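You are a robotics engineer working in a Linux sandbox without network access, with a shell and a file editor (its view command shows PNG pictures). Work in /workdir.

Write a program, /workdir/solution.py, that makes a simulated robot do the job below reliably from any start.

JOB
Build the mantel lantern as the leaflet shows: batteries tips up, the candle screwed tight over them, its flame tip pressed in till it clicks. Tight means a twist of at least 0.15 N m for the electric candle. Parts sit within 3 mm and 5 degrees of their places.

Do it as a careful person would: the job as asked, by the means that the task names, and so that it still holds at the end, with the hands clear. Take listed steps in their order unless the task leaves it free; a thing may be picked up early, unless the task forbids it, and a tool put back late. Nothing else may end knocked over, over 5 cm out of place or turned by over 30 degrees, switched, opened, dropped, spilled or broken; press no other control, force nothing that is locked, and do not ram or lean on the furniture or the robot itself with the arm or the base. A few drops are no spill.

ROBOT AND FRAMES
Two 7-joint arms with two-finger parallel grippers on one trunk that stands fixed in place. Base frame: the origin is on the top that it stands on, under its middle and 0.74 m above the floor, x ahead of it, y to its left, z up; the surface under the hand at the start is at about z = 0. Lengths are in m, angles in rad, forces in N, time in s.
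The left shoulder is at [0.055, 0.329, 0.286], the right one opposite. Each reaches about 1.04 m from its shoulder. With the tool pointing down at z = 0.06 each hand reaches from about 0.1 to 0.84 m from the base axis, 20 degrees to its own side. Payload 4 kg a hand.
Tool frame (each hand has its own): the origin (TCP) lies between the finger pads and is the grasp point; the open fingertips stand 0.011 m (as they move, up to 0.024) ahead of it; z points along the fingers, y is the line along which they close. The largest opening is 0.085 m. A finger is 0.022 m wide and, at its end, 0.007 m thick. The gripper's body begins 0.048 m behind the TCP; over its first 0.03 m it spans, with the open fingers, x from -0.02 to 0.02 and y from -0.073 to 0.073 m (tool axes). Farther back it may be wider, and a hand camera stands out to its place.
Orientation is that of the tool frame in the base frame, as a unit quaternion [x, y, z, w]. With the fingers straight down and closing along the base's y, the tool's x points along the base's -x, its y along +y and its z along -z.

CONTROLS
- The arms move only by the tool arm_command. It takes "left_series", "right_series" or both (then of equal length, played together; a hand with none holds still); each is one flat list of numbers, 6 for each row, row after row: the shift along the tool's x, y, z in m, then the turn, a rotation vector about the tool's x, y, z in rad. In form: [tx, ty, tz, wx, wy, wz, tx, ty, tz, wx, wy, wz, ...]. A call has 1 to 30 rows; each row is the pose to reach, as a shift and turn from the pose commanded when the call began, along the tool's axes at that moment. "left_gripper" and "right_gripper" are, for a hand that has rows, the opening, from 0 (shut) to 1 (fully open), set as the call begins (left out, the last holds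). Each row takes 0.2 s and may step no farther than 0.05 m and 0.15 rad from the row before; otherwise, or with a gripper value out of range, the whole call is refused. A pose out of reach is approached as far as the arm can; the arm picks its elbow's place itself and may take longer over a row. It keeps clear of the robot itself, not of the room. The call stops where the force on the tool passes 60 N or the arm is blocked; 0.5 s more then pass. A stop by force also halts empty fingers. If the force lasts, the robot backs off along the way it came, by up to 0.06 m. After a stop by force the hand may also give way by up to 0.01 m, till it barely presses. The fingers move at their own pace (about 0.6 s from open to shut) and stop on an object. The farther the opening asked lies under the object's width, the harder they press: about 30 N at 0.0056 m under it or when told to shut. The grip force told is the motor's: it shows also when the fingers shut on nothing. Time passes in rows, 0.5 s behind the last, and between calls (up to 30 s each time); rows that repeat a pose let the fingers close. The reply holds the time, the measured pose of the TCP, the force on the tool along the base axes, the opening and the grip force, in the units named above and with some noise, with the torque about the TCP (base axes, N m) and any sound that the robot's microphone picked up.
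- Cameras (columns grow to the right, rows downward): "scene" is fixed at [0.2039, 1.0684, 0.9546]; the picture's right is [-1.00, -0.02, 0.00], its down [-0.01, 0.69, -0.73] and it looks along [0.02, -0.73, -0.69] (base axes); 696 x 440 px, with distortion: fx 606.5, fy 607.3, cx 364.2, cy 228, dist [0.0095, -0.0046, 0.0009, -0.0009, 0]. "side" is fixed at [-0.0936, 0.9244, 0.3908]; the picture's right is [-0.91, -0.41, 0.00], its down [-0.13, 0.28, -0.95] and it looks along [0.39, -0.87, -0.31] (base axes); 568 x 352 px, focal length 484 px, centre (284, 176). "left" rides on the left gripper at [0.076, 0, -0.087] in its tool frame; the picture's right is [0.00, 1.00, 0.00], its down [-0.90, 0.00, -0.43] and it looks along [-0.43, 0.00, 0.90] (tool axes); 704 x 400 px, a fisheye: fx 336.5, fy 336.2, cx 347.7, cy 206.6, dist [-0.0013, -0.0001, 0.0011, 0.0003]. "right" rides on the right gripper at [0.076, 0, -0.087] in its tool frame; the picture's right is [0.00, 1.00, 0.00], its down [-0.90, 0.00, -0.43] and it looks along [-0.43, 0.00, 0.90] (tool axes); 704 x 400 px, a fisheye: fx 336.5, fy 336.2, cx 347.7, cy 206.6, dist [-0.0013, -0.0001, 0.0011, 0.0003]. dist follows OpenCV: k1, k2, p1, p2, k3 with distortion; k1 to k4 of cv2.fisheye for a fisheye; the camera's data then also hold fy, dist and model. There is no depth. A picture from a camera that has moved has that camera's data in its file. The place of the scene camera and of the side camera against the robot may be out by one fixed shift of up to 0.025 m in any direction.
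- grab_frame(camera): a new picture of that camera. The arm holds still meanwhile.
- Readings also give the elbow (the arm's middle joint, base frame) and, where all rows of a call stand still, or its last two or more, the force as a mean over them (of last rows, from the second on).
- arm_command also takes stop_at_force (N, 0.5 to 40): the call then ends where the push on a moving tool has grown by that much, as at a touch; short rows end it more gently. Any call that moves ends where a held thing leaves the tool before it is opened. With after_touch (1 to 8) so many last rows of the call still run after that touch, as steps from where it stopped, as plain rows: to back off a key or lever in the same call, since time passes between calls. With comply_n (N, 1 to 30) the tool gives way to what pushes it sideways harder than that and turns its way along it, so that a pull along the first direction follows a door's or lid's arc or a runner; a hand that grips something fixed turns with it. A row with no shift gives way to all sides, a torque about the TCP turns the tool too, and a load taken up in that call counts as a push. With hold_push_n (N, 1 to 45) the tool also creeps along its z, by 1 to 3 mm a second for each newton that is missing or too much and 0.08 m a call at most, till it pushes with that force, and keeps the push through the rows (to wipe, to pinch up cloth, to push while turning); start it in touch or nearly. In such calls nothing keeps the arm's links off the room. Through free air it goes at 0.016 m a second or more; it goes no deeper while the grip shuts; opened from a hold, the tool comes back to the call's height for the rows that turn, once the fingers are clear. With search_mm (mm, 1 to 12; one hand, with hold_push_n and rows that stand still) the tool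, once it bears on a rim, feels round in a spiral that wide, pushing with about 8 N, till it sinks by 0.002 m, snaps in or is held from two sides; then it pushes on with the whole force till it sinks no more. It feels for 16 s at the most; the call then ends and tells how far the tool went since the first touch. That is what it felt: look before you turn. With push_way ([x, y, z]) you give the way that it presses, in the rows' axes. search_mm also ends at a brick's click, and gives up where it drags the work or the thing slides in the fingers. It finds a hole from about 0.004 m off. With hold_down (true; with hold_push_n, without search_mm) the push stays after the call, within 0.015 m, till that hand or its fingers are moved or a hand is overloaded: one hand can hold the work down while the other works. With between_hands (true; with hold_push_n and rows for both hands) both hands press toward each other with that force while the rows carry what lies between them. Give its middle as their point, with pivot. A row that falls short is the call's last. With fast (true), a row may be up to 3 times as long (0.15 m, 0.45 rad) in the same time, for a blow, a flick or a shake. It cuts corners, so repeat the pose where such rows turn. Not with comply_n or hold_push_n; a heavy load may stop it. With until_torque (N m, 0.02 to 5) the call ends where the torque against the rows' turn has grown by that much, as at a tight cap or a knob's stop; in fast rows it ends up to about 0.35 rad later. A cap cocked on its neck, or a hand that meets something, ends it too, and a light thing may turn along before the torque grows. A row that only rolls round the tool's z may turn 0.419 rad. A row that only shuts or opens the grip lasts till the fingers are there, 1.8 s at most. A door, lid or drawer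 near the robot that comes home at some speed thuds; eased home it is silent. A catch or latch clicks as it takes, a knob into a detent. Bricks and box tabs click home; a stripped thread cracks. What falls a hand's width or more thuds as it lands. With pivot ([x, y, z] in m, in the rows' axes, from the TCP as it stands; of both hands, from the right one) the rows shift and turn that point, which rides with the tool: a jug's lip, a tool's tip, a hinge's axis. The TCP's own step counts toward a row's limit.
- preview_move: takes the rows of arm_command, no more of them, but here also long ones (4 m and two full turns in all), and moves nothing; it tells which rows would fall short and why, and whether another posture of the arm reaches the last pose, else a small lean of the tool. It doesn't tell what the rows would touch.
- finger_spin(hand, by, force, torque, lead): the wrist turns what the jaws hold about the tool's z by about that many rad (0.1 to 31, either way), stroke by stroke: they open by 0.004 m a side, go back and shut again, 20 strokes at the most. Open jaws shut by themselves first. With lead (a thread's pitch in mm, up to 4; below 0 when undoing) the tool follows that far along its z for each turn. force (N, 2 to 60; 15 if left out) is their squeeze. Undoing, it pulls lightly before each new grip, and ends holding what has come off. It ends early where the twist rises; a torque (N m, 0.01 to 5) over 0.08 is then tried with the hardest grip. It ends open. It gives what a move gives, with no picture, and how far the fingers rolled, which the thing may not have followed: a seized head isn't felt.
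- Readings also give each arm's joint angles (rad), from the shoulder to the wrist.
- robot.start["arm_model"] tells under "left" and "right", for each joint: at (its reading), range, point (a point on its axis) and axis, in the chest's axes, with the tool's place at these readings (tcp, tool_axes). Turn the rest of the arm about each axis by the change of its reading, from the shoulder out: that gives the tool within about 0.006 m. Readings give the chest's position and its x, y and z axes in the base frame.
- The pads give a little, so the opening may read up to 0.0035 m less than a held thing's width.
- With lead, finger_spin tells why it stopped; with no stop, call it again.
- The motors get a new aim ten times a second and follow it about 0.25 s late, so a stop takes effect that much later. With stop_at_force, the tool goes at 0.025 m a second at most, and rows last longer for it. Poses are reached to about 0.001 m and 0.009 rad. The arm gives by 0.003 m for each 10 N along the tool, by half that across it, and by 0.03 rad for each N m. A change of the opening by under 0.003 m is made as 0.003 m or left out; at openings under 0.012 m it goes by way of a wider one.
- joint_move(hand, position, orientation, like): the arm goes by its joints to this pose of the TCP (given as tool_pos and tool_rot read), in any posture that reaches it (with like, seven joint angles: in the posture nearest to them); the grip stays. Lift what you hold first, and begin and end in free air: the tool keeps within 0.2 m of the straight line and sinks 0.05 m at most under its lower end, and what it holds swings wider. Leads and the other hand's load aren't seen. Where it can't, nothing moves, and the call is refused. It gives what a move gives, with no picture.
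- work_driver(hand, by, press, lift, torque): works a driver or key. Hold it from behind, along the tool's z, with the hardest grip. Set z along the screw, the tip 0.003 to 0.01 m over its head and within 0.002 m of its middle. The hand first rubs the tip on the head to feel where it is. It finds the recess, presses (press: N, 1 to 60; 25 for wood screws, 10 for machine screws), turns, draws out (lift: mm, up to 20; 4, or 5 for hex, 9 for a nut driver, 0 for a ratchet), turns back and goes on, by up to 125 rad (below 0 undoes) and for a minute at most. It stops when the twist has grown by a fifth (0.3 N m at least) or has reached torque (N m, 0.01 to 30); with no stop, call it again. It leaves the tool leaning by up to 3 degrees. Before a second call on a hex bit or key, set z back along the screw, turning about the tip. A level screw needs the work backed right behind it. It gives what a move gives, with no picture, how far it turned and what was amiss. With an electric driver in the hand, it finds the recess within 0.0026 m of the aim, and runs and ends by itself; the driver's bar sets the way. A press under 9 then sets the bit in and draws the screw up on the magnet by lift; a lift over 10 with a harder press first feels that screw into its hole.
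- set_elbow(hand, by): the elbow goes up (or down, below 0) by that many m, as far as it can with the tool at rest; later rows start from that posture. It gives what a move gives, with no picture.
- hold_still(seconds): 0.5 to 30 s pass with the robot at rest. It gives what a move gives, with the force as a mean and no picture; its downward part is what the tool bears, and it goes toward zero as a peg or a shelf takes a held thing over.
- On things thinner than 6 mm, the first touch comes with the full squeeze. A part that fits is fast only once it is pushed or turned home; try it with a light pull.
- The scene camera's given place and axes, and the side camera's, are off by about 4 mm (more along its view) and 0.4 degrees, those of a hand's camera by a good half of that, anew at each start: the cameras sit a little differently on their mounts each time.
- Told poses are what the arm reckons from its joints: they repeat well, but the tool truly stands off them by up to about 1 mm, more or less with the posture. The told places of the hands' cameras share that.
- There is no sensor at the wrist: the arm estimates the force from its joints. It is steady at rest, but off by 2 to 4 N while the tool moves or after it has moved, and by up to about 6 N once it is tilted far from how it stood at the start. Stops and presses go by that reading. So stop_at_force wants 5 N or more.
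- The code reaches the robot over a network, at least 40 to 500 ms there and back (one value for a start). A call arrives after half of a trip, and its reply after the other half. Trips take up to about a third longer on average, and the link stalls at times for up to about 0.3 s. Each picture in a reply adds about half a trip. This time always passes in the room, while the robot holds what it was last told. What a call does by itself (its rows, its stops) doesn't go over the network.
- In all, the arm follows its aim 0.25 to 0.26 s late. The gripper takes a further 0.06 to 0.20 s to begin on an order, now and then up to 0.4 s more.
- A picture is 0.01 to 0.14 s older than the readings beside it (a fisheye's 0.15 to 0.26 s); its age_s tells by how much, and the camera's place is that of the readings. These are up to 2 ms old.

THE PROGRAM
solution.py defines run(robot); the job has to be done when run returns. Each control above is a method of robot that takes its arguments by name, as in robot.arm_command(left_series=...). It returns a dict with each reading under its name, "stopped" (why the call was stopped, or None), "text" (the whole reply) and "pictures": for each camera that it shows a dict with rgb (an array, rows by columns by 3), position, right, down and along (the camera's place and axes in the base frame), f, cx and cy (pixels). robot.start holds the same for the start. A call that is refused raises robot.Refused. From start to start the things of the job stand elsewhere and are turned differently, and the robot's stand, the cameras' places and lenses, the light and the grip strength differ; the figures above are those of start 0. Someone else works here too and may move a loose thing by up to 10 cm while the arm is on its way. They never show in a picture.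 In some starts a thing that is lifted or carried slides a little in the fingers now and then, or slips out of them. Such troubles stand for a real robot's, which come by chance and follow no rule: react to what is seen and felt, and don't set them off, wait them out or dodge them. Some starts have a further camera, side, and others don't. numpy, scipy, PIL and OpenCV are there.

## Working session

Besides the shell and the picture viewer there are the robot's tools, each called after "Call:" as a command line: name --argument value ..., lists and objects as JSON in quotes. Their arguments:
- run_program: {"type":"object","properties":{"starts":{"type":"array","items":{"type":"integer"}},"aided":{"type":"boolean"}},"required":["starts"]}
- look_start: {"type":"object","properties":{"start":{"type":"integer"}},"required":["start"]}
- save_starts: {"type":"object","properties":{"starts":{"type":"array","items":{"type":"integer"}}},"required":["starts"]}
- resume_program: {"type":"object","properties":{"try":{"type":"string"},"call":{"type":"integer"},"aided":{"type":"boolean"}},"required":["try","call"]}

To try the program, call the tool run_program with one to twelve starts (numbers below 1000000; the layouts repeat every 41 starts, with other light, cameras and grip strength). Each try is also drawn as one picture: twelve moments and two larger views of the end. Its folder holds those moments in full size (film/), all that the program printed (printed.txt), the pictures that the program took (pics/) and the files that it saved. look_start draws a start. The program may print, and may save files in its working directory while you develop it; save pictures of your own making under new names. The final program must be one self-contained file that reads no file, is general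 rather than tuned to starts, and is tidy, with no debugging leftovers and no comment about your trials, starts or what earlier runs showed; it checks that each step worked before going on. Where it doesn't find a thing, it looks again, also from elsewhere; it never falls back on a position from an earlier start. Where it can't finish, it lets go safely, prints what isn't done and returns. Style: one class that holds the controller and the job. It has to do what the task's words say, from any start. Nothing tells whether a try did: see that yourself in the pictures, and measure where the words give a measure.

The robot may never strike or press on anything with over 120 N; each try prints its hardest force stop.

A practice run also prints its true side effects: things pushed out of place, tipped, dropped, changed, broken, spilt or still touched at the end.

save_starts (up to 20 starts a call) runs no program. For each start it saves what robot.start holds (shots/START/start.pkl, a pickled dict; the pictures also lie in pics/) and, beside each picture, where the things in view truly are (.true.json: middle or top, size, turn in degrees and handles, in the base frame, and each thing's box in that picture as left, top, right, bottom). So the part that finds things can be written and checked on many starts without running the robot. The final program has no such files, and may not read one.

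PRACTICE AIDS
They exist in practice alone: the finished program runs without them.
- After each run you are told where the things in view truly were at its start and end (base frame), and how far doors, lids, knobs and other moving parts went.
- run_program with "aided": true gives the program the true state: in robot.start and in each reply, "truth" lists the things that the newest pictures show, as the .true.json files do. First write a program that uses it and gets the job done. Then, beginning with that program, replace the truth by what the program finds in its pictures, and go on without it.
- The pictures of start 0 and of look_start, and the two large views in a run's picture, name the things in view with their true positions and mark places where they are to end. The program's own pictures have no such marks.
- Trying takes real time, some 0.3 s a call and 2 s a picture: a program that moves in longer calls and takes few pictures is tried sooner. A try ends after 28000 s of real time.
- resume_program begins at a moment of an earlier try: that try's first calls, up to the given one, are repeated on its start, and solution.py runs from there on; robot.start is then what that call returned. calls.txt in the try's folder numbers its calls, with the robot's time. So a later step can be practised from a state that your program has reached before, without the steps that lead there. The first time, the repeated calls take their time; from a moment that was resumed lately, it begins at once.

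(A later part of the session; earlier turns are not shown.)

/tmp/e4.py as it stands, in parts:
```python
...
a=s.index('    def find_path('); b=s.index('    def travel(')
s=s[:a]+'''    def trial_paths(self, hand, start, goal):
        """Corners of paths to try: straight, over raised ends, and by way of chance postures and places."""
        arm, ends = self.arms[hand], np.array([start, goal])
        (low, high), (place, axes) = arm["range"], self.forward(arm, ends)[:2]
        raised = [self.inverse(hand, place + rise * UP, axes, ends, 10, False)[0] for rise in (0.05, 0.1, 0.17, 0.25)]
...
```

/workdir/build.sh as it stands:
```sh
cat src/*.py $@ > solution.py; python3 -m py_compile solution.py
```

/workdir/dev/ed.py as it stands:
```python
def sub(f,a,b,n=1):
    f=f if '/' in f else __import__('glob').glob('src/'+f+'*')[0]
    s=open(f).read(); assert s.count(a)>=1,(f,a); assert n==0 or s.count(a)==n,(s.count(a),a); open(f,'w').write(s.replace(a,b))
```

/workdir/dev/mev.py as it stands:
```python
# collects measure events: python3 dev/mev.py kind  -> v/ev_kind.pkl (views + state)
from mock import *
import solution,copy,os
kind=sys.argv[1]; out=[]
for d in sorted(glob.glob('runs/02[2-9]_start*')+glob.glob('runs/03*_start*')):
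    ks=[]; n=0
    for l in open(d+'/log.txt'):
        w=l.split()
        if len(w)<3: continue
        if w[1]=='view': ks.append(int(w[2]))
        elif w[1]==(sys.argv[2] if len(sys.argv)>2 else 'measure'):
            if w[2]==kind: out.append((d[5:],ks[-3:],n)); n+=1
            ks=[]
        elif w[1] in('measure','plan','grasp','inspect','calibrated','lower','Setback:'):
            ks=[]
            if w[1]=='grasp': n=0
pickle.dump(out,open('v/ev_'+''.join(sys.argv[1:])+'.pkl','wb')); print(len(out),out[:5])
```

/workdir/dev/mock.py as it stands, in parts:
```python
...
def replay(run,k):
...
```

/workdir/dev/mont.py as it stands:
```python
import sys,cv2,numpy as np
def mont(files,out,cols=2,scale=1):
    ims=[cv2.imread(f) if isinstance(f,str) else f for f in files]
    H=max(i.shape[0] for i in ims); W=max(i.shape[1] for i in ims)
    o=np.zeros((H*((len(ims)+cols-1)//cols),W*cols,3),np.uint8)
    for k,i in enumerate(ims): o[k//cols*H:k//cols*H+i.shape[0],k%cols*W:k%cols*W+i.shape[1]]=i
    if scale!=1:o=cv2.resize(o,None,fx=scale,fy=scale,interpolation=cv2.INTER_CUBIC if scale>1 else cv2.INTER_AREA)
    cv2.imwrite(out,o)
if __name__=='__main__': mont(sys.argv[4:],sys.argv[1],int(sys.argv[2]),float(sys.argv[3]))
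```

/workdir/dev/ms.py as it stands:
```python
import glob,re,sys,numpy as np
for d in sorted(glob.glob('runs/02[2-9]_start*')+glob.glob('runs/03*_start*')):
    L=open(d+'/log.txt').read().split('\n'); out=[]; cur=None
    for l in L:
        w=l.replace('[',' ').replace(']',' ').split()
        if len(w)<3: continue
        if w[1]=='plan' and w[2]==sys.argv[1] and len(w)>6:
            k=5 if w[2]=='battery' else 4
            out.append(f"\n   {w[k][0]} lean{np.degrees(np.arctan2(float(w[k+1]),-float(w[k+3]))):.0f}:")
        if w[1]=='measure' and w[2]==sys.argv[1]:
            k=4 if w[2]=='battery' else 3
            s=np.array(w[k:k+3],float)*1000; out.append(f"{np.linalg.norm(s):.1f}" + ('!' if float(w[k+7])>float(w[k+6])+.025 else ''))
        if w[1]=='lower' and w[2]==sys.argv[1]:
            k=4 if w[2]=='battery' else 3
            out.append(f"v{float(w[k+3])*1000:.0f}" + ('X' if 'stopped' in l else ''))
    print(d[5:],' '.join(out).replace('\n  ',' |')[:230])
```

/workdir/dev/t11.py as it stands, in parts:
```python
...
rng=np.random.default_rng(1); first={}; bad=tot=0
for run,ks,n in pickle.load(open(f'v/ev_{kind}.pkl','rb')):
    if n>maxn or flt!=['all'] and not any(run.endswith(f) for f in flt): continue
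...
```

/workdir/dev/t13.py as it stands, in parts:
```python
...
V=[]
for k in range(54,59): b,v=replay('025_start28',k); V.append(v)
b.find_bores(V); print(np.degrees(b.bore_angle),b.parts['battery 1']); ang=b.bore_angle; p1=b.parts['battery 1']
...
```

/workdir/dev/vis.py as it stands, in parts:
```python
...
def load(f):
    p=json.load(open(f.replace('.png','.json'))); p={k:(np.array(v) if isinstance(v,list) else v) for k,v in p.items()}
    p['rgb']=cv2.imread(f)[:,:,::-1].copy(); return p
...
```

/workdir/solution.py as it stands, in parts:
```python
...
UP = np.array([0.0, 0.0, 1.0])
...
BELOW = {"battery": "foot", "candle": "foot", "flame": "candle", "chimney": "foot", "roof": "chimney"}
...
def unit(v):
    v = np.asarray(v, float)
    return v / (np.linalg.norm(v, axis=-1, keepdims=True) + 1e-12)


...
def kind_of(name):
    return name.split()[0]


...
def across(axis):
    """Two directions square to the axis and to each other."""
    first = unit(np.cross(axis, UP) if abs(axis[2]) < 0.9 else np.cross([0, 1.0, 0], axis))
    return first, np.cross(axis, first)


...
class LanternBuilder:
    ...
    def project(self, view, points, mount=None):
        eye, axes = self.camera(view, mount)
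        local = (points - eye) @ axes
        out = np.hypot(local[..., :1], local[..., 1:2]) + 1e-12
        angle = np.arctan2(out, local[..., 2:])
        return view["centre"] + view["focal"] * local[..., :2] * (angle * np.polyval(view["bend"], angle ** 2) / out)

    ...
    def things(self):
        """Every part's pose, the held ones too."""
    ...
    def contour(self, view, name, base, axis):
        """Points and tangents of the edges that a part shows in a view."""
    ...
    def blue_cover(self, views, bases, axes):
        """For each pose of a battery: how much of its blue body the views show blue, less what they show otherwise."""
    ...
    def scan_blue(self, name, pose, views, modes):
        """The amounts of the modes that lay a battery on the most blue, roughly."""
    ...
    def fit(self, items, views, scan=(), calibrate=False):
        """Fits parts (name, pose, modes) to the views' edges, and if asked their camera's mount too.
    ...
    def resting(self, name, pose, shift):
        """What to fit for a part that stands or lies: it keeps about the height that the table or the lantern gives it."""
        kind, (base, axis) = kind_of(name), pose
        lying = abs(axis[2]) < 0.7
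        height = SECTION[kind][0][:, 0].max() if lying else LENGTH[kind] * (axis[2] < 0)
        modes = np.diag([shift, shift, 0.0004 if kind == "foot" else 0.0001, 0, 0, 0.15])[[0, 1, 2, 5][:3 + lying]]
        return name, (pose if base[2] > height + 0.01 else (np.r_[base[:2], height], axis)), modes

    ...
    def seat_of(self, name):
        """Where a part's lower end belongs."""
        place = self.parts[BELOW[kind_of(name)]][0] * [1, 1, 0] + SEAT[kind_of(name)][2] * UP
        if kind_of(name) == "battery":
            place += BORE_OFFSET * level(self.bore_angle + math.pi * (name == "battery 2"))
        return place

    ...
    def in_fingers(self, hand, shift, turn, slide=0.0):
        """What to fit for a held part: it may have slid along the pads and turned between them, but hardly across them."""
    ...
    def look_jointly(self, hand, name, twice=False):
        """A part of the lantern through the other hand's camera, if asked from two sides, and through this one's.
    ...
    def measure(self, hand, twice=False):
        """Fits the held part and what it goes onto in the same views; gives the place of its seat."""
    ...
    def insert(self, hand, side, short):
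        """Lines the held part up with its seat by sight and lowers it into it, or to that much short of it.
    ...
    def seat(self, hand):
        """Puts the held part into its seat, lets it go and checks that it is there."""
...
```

```bash
cd /workdir && cp solution.py dev/good_026.py; sed -i "s#runs/02\[2-9\]_start\*')+glob.glob('runs/03\*_start\*')#runs/'+(sys.argv[2] if len(sys.argv)>2 else '02[2-9]')+'_start*')#" dev/ms.py; for k in battery candle flame chimney roof; do echo $k; python3 dev/ms.py $k 026; done; grep -n "candle" runs/026_start1/log.txt | grep -v "refit\|register" | sed -e 's/stopped in row.*got/F/' | cut -c1-150 | head -50
```

```text
battery
026_start1  | l lean74: 2.3 v53 0.8 v50X 1.1 v42 v27  | r lean30: 0.9 v53 0.6 v42 v24X
026_start2  | r lean45: 0.5 v54 1.3 v43 v26  | r lean30: 0.8 v53 0.8 v43 v26
026_start23  | r lean180:  | r lean0: 0.9 v53 0.6 v43 v19  | l lean0: 0.9 v53 0.2 v42 v20
026_start28  | l lean0: 0.5 v54 0.1 v43 v19  | r lean45: 0.7 v53 0.9 v43 v26
026_start64  | r lean0: 0.7 v54 0.6 v43 v19  | l lean0: 1.3 v54 0.3 v43 v19
026_start69  | l lean0: 0.9 v53 0.1 v42 v19  | r lean45: 3.5 v53 0.7 v43 v26
candle
026_start1  | l lean75: 3.3! v53 0.6 v49X 2.1! v52X 1.3 v50X 0.6 v50X 0.5 v50X 0.4 v49X 0.2 v50X 0.1 v50X 0.2 v50X 1.1! v53 0.7 v50X 0.4 v50X 0.6 v50X 0.1 v50X 0.4! v50X 0.1 v43 v24
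026_start2  | l lean55: 3.9! v54 1.5 v42 v23
026_start23  | l lean55: 1.7 v54 0.5 v43 v23
026_start28  | r lean65: 3.6! v54 0.4 v42 v23
026_start64  | l lean55: 1.1 v53 0.4 v50X 0.6 v42 v23
026_start69  | r lean65:  | r lean55: 5.7! v53 0.2 v42 v23
flame
026_start1  | r lean80: 3.8! v100 0.5 v90 v88
026_start2  | l lean80: 0.5 v101 1.0 v88
026_start23  | l lean80: 2.4! v100 1.1 v89
026_start28  | l lean86: 1.0 v100 0.6 v89
026_start64  | l lean80: 3.3! v99 0.4 v89
026_start69  | l lean86: 0.4 v100 1.1 v89
chimney
026_start1  | l lean0: 0.9 v32 0.8 v21 v18
026_start2  | r lean0: 1.7 v32 0.8 v21 v18
026_start23  | r lean0: 1.1 v31 0.8 v21 v18
026_start28  | r lean-15: 1.1 v32 0.9 v20 v18
026_start64  | r lean0:  | l lean0: 1.0 v32 0.5 v21 v19
026_start69  | r lean-15: 1.5 v32 0.6 v21 v19
roof
026_start1  | r lean0: 2.7! v159 0.4 v148 v146 v144
026_start2  | r lean30: 1.1 v158 1.1 v150 v147 v145X
026_start23  | r lean0: 0.7 v159 0.2 v150 v146 v141
026_start28  | r lean-15: 0.4 v159 0.4 v149 v146X v146X
026_start64  | l lean0: 0.4 v159 0.5 v150 v147 v142
026_start69  | r lean-15:  | r lean-15:  | r lean-15: 0.9 v159 0.2 v148 v146 v141X
101:[256] plan candle 1.5333 left [ 0.9659  0.     -0.2588] [ 0. -0. -1.]
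113:[303] measure candle [-0.003  -0.      0.0013] [ 0.964   0.0005 -0.266 ] 0.7252 0.7915 [0.4283 0.1258 0.0002] 0.6556
114:[308] lower candle 0.0535 [0.4284 0.126  0.0534] None [ 1.6 -1.4 -0.3]
120:[310] measure candle [-0.0004 -0.0005  0.0001] [ 0.964   0.0009 -0.266 ] 0.7406 0.6916 [0.4289 0.1248 0.0003] 0.6709
121:[317] lower candle 0.0425 [0.4289 0.1254 0.0494] F [-0.2 -1.2  2.3]
130:[332] measure candle [ 0.002   0.0003 -0.0006] [ 0.9634  0.0013 -0.2681] 0.5166 0.5823 [ 0.4284  0.1247 -0.0001] 0.6596
131:[339] lower candle 0.0425 [0.4277 0.1241 0.0516] F [ 0.2 -2.   3.2]
140:[346] measure candle [-0.0013 -0.0002  0.0003] [ 0.9638  0.0019 -0.2667] 0.6322 0.6374 [0.4285 0.1248 0.0002] 0.6515
141:[353] lower candle 0.0425 [0.4284 0.1245 0.05  ] F [-0.3 -0.6  1.1]
150:[360] measure candle [-0.0004 -0.0001  0.0005] [ 0.9635  0.0014 -0.2677] 0.634 0.6349 [0.4286 0.1248 0.0002] 0.6648
151:[365] lower candle 0.0425 [0.4282 0.1254 0.0498] F [ 0.5 -0.9  3.7]
160:[373] measure candle [ 0.0002  0.     -0.0005] [ 0.9641  0.0012 -0.2654] 0.6398 0.6391 [0.4286 0.1249 0.    ] 0.6708
161:[379] lower candle 0.0425 [0.427  0.1253 0.0502] F [-0.8 -0.2  3.7]
170:[387] measure candle [-0.0003  0.0001  0.0002] [ 0.9641  0.0011 -0.2656] 0.6279 0.6309 [0.4286 0.1249 0.0001] 0.6481
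171:[393] lower candle 0.0425 [0.4285 0.1246 0.0494] F [-0.1 -1.1  1.5]
180:[401] measure candle [ 0.0002 -0.      0.0001] [ 0.9638  0.0009 -0.2665] 0.6476 0.6462 [0.4287 0.1249 0.0001] 0.6542
181:[408] lower candle 0.0425 [0.4283 0.1257 0.0498] F [-0.3 -0.9  2.7]
190:[415] measure candle [ 0.0001  0.     -0.    ] [ 0.9643  0.0014 -0.2647] 0.6316 0.6336 [0.4287 0.1249 0.0001] 0.6577
191:[422] lower candle 0.0425 [0.4276 0.125  0.0498] F [-0.6 -0.1  0.7]
200:[430] measure candle [ 0.0001 -0.0001 -0.0002] [ 0.9647  0.0012 -0.2635] 0.6329 0.6321 [0.4286 0.125  0.    ] 0.66
201:[437] lower candle 0.0425 [0.4298 0.126  0.0499] F [-0.4 -1.6  2.9]
202:[438] Setback: the candle did not go into its seat
209:[447] measure candle [-0.0004  0.0004  0.0009] [ 0.9651  0.0007 -0.2618] 0.6783 0.7251 [0.4289 0.1259 0.0002] 0.667
210:[454] lower candle 0.0535 [0.4294 0.126  0.0531] None [-0.7 -0.5  0.8]
216:[456] measure candle [ 0.0005 -0.0003 -0.0003] [ 0.9646  0.0012 -0.2636] 0.7423 0.7427 [0.4287 0.126  0.    ] 0.6892
217:[463] lower candle 0.0425 [0.4282 0.1257 0.0498] F [-0.8 -1.6  1.3]
226:[470] measure candle [ 0.0001 -0.     -0.0004] [ 0.965   0.0014 -0.2624] 0.642 0.6418 [0.4287 0.125  0.0001] 0.6625
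227:[475] lower candle 0.0425 [0.4278 0.1249 0.0502] F [ 0.9 -0.1  1.2]
236:[490] measure candle [-0.0005  0.     -0.0004] [ 0.9654  0.0004 -0.2607] 0.6594 0.6421 [0.4287 0.1247 0.0002] 0.649
237:[497] lower candle 0.0425 [0.4283 0.1236 0.0496] F [ 0.  -1.   2.4]
246:[512] measure candle [-0.0001 -0.      0.0001] [ 0.9653  0.0009 -0.2613] 0.6445 0.6386 [0.4286 0.1246 0.0002] 0.6576
247:[519] lower candle 0.0425 [0.4293 0.126  0.0496] F [ 0.  -0.5  2.3]
256:[527] measure candle [ 0.0004 -0.      0.0001] [ 0.9656  0.0009 -0.2602] 0.6012 0.6331 [0.4287 0.125  0.0001] 0.6668
257:[534] lower candle 0.0425 [0.4275 0.1255 0.0498] F [ 1.2 -0.3  1.4]
266:[541] measure candle [-0.0001  0.     -0.0001] [ 0.9656  0.0013 -0.2601] 0.6315 0.6326 [0.4286 0.125  0.0001] 0.6683
267:[548] lower candle 0.0425 [0.4301 0.1237 0.0434] None [ 1.5 -1.5  3. ]
268:[551] lower candle 0.021 [0.4305 0.1238 0.0241] None [ 3.  -2.6 12.2]
273:[556] inspect candle [-0.0002 -0.0002 -0.0008] [0.0032 0.0043 1.    ] 0.8104 0.8104
279:[576] inspect candle [-0.      0.0005 -0.0006] [-0.0019  0.0006  1.    ] 0.7575 0.7575
286:[644] inspect candle [ 0.0006 -0.0005 -0.0047] [-0.0078  0.006   1.    ] 0.7455 0.7443
```

```bash
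cd /workdir && sed -n '107,140p;258,266p' runs/026_start1/log.txt | grep -v lower | cut -c1-130; grep calibrated runs/026_start1/log.txt | cut -c1-150; python3 dev/zv.py 440 3 0.055 0.16 026_start1:39,40,42,44,45,46 2>/tmp/err; tail -2 /tmp/err
```

```text
[300] watcher right [ 0.1498 -0.1498  0.1436] 1.9272 0.1163 0.9744 0.0
[301] view 38 right
[303] view 39 left
[303] register foot right [-0.0017  0.0019  0.0005] 0.6563 231
[303] register foot left [0.     0.     0.0001] 0.0 0
[303] refit foot [0.4277 0.1251 0.0001 0.     0.     1.    ] 0.6556 0.6853
[303] measure candle [-0.003  -0.      0.0013] [ 0.964   0.0005 -0.266 ] 0.7252 0.7915 [0.4283 0.1258 0.0002] 0.6556
[309] view 40 right
[310] view 41 left
[310] register foot right [-0.0009 -0.0002  0.0002] 0.6708 211
[310] register foot left [ 0.      0.     -0.0002] 0.0 0
[310] refit foot [0.4276 0.1255 0.0001 0.     0.     1.    ] 0.6709 0.5432
[310] measure candle [-0.0004 -0.0005  0.0001] [ 0.964   0.0009 -0.266 ] 0.7406 0.6916 [0.4289 0.1248 0.0003] 0.6709
[318] view 42 right
[330] watcher right [0.1315 0.0759 0.2288] 4.0283 0.0587 -0.9669 0.0
[331] view 43 right
[332] view 44 left
[332] register foot right [-0.0014  0.0007  0.0001] 0.6755 208
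[332] register foot right [-0.0008 -0.0008 -0.0004] 0.6386 181
[332] register foot left [ 0.      0.     -0.0003] 0.0 0
[332] refit foot [0.4279 0.1247 0.     0.     0.     1.    ] 0.6602 0.6245
[332] measure candle [ 0.002   0.0003 -0.0006] [ 0.9634  0.0013 -0.2681] 0.5166 0.5823 [ 0.4284  0.1247 -0.0001] 0.6596
[340] view 45 right
[344] watcher right [ 0.1954 -0.1954  0.1724] 2.3372 0.129 0.9657 0.0
[345] view 46 right
[346] view 47 left
[346] register foot right [-0.0003 -0.0006 -0.    ] 0.6346 184
[346] register foot right [-0.0005  0.0011  0.0001] 0.6607 215
[346] register foot left [0.     0.     0.0001] 0.0 0
[346] refit foot [ 0.428   0.1248 -0.      0.      0.      1.    ] 0.652 0.6201
[346] measure candle [-0.0013 -0.0002  0.0003] [ 0.9638  0.0019 -0.2667] 0.6322 0.6374 [0.4285 0.1248 0.0002] 0.6515
[536] view 82 right
[539] watcher right [0.1315 0.0759 0.2287] 3.9229 0.0636 -0.9663 0.0
[540] view 83 right
[541] view 84 left
[541] register foot right [-0.001   0.0012 -0.0002] 0.6928 212
[541] register foot right [-0.0007 -0.0006 -0.0002] 0.6388 184
[541] register foot left [ 0.      0.     -0.0001] 0.0 0
[541] refit foot [ 0.4279  0.1252 -0.0001  0.      0.      1.    ] 0.6695 0.6172
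[541] measure candle [-0.0001  0.     -0.0001] [ 0.9656  0.0013 -0.2601] 0.6315 0.6326 [0.4286 0.125  0.0001] 0.6683
[68] calibrated left [ 0.0014 -0.0013 -0.001  -0.004  -0.0008 -0.0009] [0.4309 0.1239 0.     0.     0.     1.    ] [0.6591 0.6378 0.6514 0.6884 0.6824
[98] calibrated right [-0.0019  0.0005  0.0021 -0.002   0.0028  0.0016] [0.4285 0.1238 0.     0.     0.     1.    ] [0.6725 0.6231 0.6984 0.7018 0.688
```

View /workdir/v/a.png

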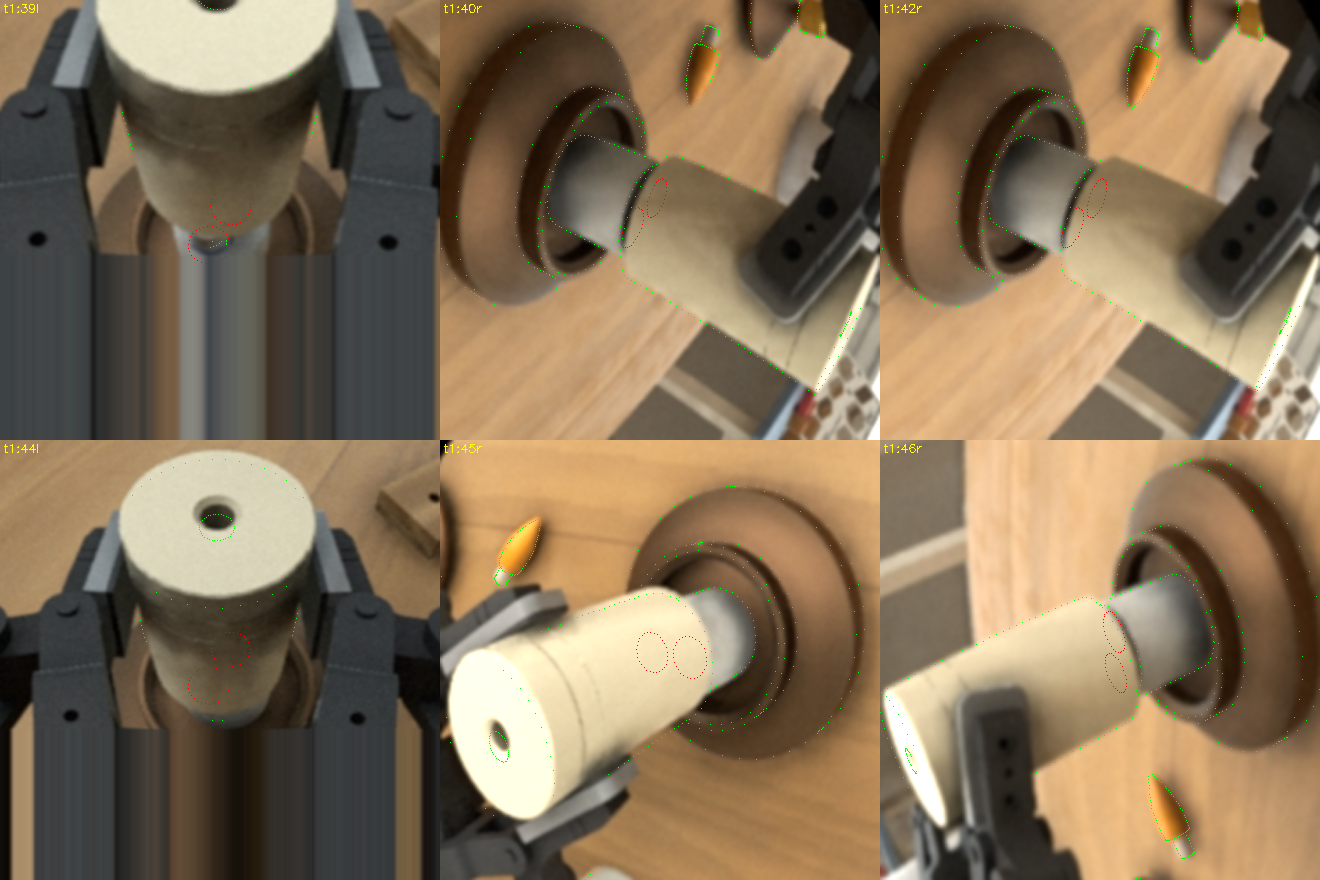

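```bash
cd /workdir && cat > dev/t15.py <<'E'
# per-view relative position of held part and target: python3 dev/t15.py run views
from mock import *
from solution import *
from mont import mont
run=sys.argv[1]; V=[]
for k in sys.argv[2].split(','): b,v=replay(run,int(k)); V.append(v)
hand=V[-1]['hand']; name=b.held[hand][0]; below=BELOW[kind_of(name)]; place,axes=b.pose(hand); print('tool y',axes[:,1])
q=[dict(v) for v in V]; b.look=lambda h:q.pop(0); b.post_watcher=lambda *a,**k:True
b.measure(hand,len(V)>2); print('rel after measure',(b.things()[name][0]-b.seat_of(name))*1000); ims=[]
for v in V:
    t=b.fit([b.resting(below,b.parts[below],.003)],[v],[below])[0]
    pose=b.things()[name]; d=unit(pose[0]-v['eye']); u,w=across(d)
    modes=np.array([np.r_[.003*u,0,0,0],np.r_[.003*w,0,0,0],np.r_[.0001*d,0,0,0],np.r_[0,0,0,.01*d]])
    c=b.fit([(name,pose,modes)],[v],[name])[0]
    dt,dc=t[0][0]-b.parts[below][0],c[0][0]-pose[0]
    print(v['hand'],'side',u.round(2),'target',dt@u*1000,dt@w*1000,round(t[1],2),'held',dc@u*1000,dc@w*1000,round(c[1],2),'rel side',round((dc-dt)@u*1000,2),'rel updown',round((dc-dt)@w*1000,2),'roll',np.cross(pose[1],c[0][1])@d)
    P=pose[0]+.01*UP; cc=b.project(v,P); n=int(.13/np.linalg.norm(v['eye']-P)*336); s=500/n
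    im=cv2.resize(cv2.getRectSubPix(np.ascontiguousarray(np.clip(v['image']*1.1,0,255)[...,::-1].astype(np.uint8)),(n,n),tuple(map(float,cc))),(500,500),interpolation=cv2.INTER_CUBIC)
    for nm,p,col in((below,t[0],(0,255,0)),(name,c[0],(0,255,0)),(name,(pose[0]+dt,pose[1]),(0,0,255))):
        for x in b.project(v,b.contour(v,nm,*p)[0]): cv2.circle(im,tuple(np.round((x-cc)*s+250-.5).astype(int)),1,col,-1)
    ims.append(im)
cv2.imwrite('v/a.png',np.hstack(ims))
E
python3 dev/t15.py 026_start1 45,46,47 2>/tmp/err | cut -c1-220; tail -2 /tmp/err
```

```text
tool y [ 0.5285 -0.8489  0.0002]
register foot right [-0.0003 -0.0006 -0.    ] 0.634611519929525 184
register foot right [-0.0005  0.0011  0.0001] 0.6606261936119862 214
register foot left [0.     0.     0.0001] 0.0 0
refit foot [ 0.428   0.1248 -0.      0.      0.      1.    ] 0.6523688120598142 0.6201277954477982
measure candle [-0.0013 -0.0002  0.0003] [ 0.9638  0.0019 -0.2667] 0.6315620299863318 0.636142986985453 [0.4285 0.1248 0.0002] 0.6514348740503192
rel after measure [-0.7685 -0.448  29.2089]
right side [-0.5   0.86  0.  ] target 0.27499917392582224 -0.20519297701017705 0.63 held 2.7467201683999565 0.4265168368798097 0.78 rel side 2.47 rel updown 0.63 roll 0.0011944251943343685
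right side [ 0.71  0.71 -0.  ] target -0.4068865967964556 0.04425137399383834 0.67 held -0.3361527014582807 0.5062250527365159 0.7 rel side 0.07 rel updown 0.46 roll -0.0031699348011260454
left side [-0.93  0.   -0.37] target 0.06031673920017626 -0.034242735527759555 0.0 held -1.6880735789944803 0.9769936972092976 0.78 rel side -1.75 rel updown 1.01 roll 0.00037999801079701074
```

View /workdir/v/a.png

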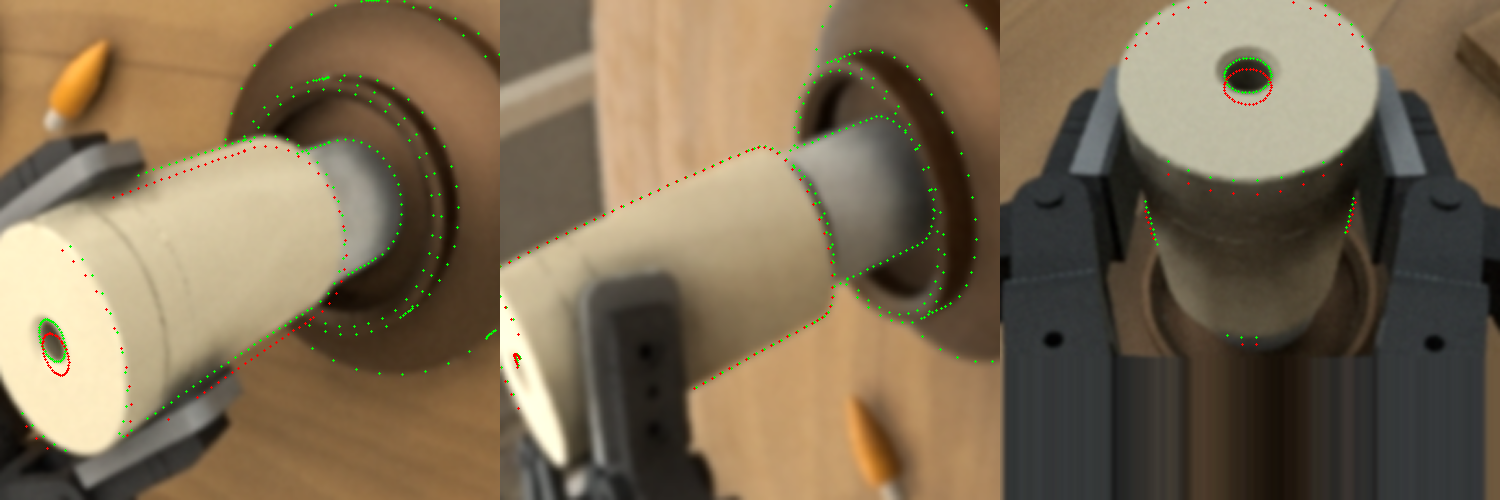

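```bash
cd /workdir && python3 - <<'E'
import sys; sys.path.insert(0,'dev')
from ed import sub
sub('50','''    def in_fingers(self, hand, shift, turn, slide=0.0):''','''    def in_fingers(self, hand, shift, turn, slide=0.0, aside=0.0004):''')
sub('50','np.r_[0.0004 * axes[:, 1], 0, 0, 0]','np.r_[aside * axes[:, 1], 0, 0, 0]')
sub('50','''    def measure(self, hand, twice=False):
        """Fits the held part and what it goes onto in the same views; gives the place of its seat."""
''','''    def measure(self, hand, misses):
        """Fits the held part and what it goes onto in the same views; gives the place of its seat.

        After a miss the other hand looks from two sides, and every other time its views alone decide."""
''')
sub('50','''        views, (place, axes) = self.look_jointly(hand, below, twice), self.pose(hand)
''','''        views, (place, axes) = self.look_jointly(hand, below, misses > 0), self.pose(hand)
        watched, aside = views[:-1], 0.0004
        if misses % 2 and len(watched) > 1:
            views, aside = watched, 0.002
''')
sub('50','''self.in_fingers(hand, 0.001, 0.02)], views),
                self.fit([target, self.in_fingers(hand, 0.005, 0.1)], views, [name])]''','''self.in_fingers(hand, 0.001, 0.02, 0, aside)], views),
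                self.fit([target, self.in_fingers(hand, 0.005, 0.1, 0, aside)], views, [name])]''')
sub('50','self.scan_blue(name, pose, views[:-1], modes[:2])','self.scan_blue(name, pose, watched, modes[:2])')
sub('50','amounts @ modes[:2, :3])], views','amounts @ modes[:2, :3], aside)], views')
sub('50','self.blue_cover(views[:-1], *np','self.blue_cover(watched, *np')
sub('60','self.measure(hand, misses > 0)','self.measure(hand, misses)')
E
./build.sh; for k in battery candle flame chimney roof; do python3 dev/mev.py $k >/dev/null; done; cat > dev/t16.py <<'E'
from mock import *
import solution,copy
from solution import *
for kind in sys.argv[1].split(','):
  for run,ks,n in pickle.load(open(f'v/ev_{kind}.pkl','rb')):
    if len(ks)<3 or run=='025_start28' and n>6: continue
    V=[]
    for k in ks: b,v=replay(run,k); V.append(v)
    hand=V[-1]['hand']; L=[]; b.note=lambda *a:L.append(a)
    if not b.held[hand]: continue
    held,parts=b.held[hand],copy.deepcopy(b.parts); out=[]
    for m in (2,1):
        b.held[hand]=held; b.parts=copy.deepcopy(parts); q=[dict(v,eye=v['eye'].copy()) for v in V]
        b.look=lambda hd:q.pop(0); b.post_watcher=lambda *a,**k:True
        try: b.measure(hand,m)
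        except Setback: pass
        out.append(b.things()[held[0]][0]-b.seat_of(held[0])); out.append(max(L[-1][4:-2]))
    with np.printoptions(precision=1): print(kind[:3],run[1:].replace('_start','/'),n,(out[2]-out[0])*1000,round(out[1],2),round(out[3],2),end='; ',flush=True)
E
(OMP_NUM_THREADS=1 python3 dev/t16.py battery,flame,chimney,roof > v/o1.txt 2>/tmp/err1 &  OMP_NUM_THREADS=1 python3 dev/t16.py candle > v/o2.txt 2>/tmp/err; wait); cat v/o1.txt v/o2.txt | tr -s ' '; tail -2 /tmp/err /tmp/err1
```

```text
bat 24/1 2 [-0.2 -0.2 -0.4] 0.73 0.74; bat 25/23 2 [ 0.1 -0.1 -0. ] 0.73 0.74; bat 25/23 3 [-0. -0. -0.] 0.7 0.75; bat 25/23 4 [-0.1 -0. -0. ] 0.75 0.76; bat 25/23 5 [-0.1 -0.1 -0.1] 0.75 0.76; bat 25/23 6 [-0.2 -0.5 -0.3] 0.73 0.76; bat 25/23 7 [-0.2 -0.1 -0.2] 0.73 0.74; bat 25/23 8 [-0.3 -0.3 -0.3] 0.77 0.76; bat 25/23 9 [-0.4 -0.3 0. ] 0.7 0.74; bat 25/28 3 [-0.3 0.1 0.7] 0.67 0.74; bat 25/28 4 [-0.1 0.2 1.4] 0.69 0.74; bat 25/28 5 [-0.2 0.3 1.6] 0.69 0.74; bat 25/28 6 [-0.2 0.4 2.2] 0.68 0.73; bat 26/1 2 [-0.1 -0.2 -0.5] 0.72 0.75; fla 23/10 3 [-1.9 -2.8 -0.3] 0.54 0.68; fla 23/10 4 [-1.4 -2.3 -0.1] 0.56 0.67; fla 23/10 5 [-1.9 -2.6 -0.3] 0.55 0.69; fla 23/10 6 [-1.6 -2.6 -0.1] 0.55 0.69; fla 23/10 7 [ 0.3 -0.4 -0.4] 0.68 0.69; fla 23/10 8 [ 0.1 -0.2 -0.2] 0.69 0.68; fla 23/9 2 [ 0.1 -0.1 -0.1] 0.65 0.68; fla 23/9 3 [ 0. 0.1 -0. ] 0.59 0.64; fla 25/25 2 [ 0.4 -0.7 -0.7] 0.66 0.65; fla 25/25 3 [ 0.5 -0.6 -0.7] 0.68 0.67; fla 25/26 3 [-0.4 -0.1 -0.4] 0.69 0.69; fla 25/26 4 [-0.3 -0.1 -0.3] 0.69 0.69; roo 25/24 2 [0.2 0.2 0.6] 0.72 0.72; can 23/0 4 [ 0. 0. -0.] 0.73 0.67; can 23/0 5 [ 0. 0. -0.1] 0.78 0.76; can 23/12 2 [ 0.1 -0.2 0. ] 0.74 0.69; can 24/1 2 [-0.3 -0.2 0. ] 0.74 0.68; can 25/22 2 [-0.1 -0.1 -0.1] 0.77 0.78; can 25/24 2 [-0. -0. -0.2] 0.76 0.73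; can 25/27 2 [ 0. -0. -0.] 0.7 0.67; can 25/28 2 [-0.1 0.1 -0. ] 0.75 0.71; can 25/28 3 [-0.1 0. -0.1] 0.75 0.71; can 25/28 4 [-0.1 -0.1 -0.1] 0.76 0.72; can 25/28 5 [-0.1 0. -0. ] 0.75 0.71; can 25/28 6 [-0.1 0.1 -0. ] 0.75 0.72; can 25/29 2 [ 0. -0.1 -0.2] 0.67 0.6; can 25/29 3 [ 0.1 -0. -0.2] 0.65 0.58; can 26/1 2 [-2.1 1.8 -2.7] 0.58 0.75; can 26/1 3 [-1.9 1.8 -1.3] 0.63 0.76; can 26/1 4 [-1.8 1.6 -1.2] 0.64 0.75; can 26/1 5 [-1.9 1.7 -1.1] 0.64 0.76; can 26/1 6 [-1.9 1.8 -1.2] 0.63 0.75; can 26/1 7 [-0.1 0. -0.3] 0.77 0.76; can 26/1 8 [-1.9 1.7 -1.1] 0.63 0.76; can 26/1 9 [-1.9 1.8 -1.1] 0.63 0.76; can 26/1 12 [-1.9 1.7 -1.2] 0.64 0.75; can 26/1 13 [-1.5 1.4 -0.7] 0.66 0.76; can 26/1 14 [-1.6 1.5 -0.7] 0.65 0.75; can 26/1 15 [-1.7 1.6 -1. ] 0.64 0.75; can 26/1 16 [-1.8 1.7 -1. ] 0.63 0.75; can 26/64 2 [-0. 0.1 -0.1] 0.72 0.65; tail: option used in invalid context -- 2
```

```bash
cd /workdir && python3 - <<'E'
import sys; sys.path.insert(0,'dev')
from ed import sub
sub('50','''    def measure(self, hand, misses):
        """Fits the held part and what it goes onto in the same views; gives the place of its seat.

        After a miss the other hand looks from two sides, and every other time its views alone decide."""
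''','''    def measure(self, hand, twice):
        """Fits the held part and what it goes onto in the same views; gives the place of its seat.

        Where the other hand has looked from two sides, its views alone decide, also across the pads."""
''')
sub('50','below, misses > 0)','below, twice)')
sub('50','if misses % 2 and len(watched) > 1:','if len(watched) > 1:')
sub('60','self.measure(hand, misses)','self.measure(hand, misses > 0)')
E
./build.sh; python3 dev/t16.py roof 2>/tmp/err; tail -n 2 /tmp/err
```

```text
roo 25/24 2 [ 0.  -0.  -0.1] 0.72 0.72; 
```

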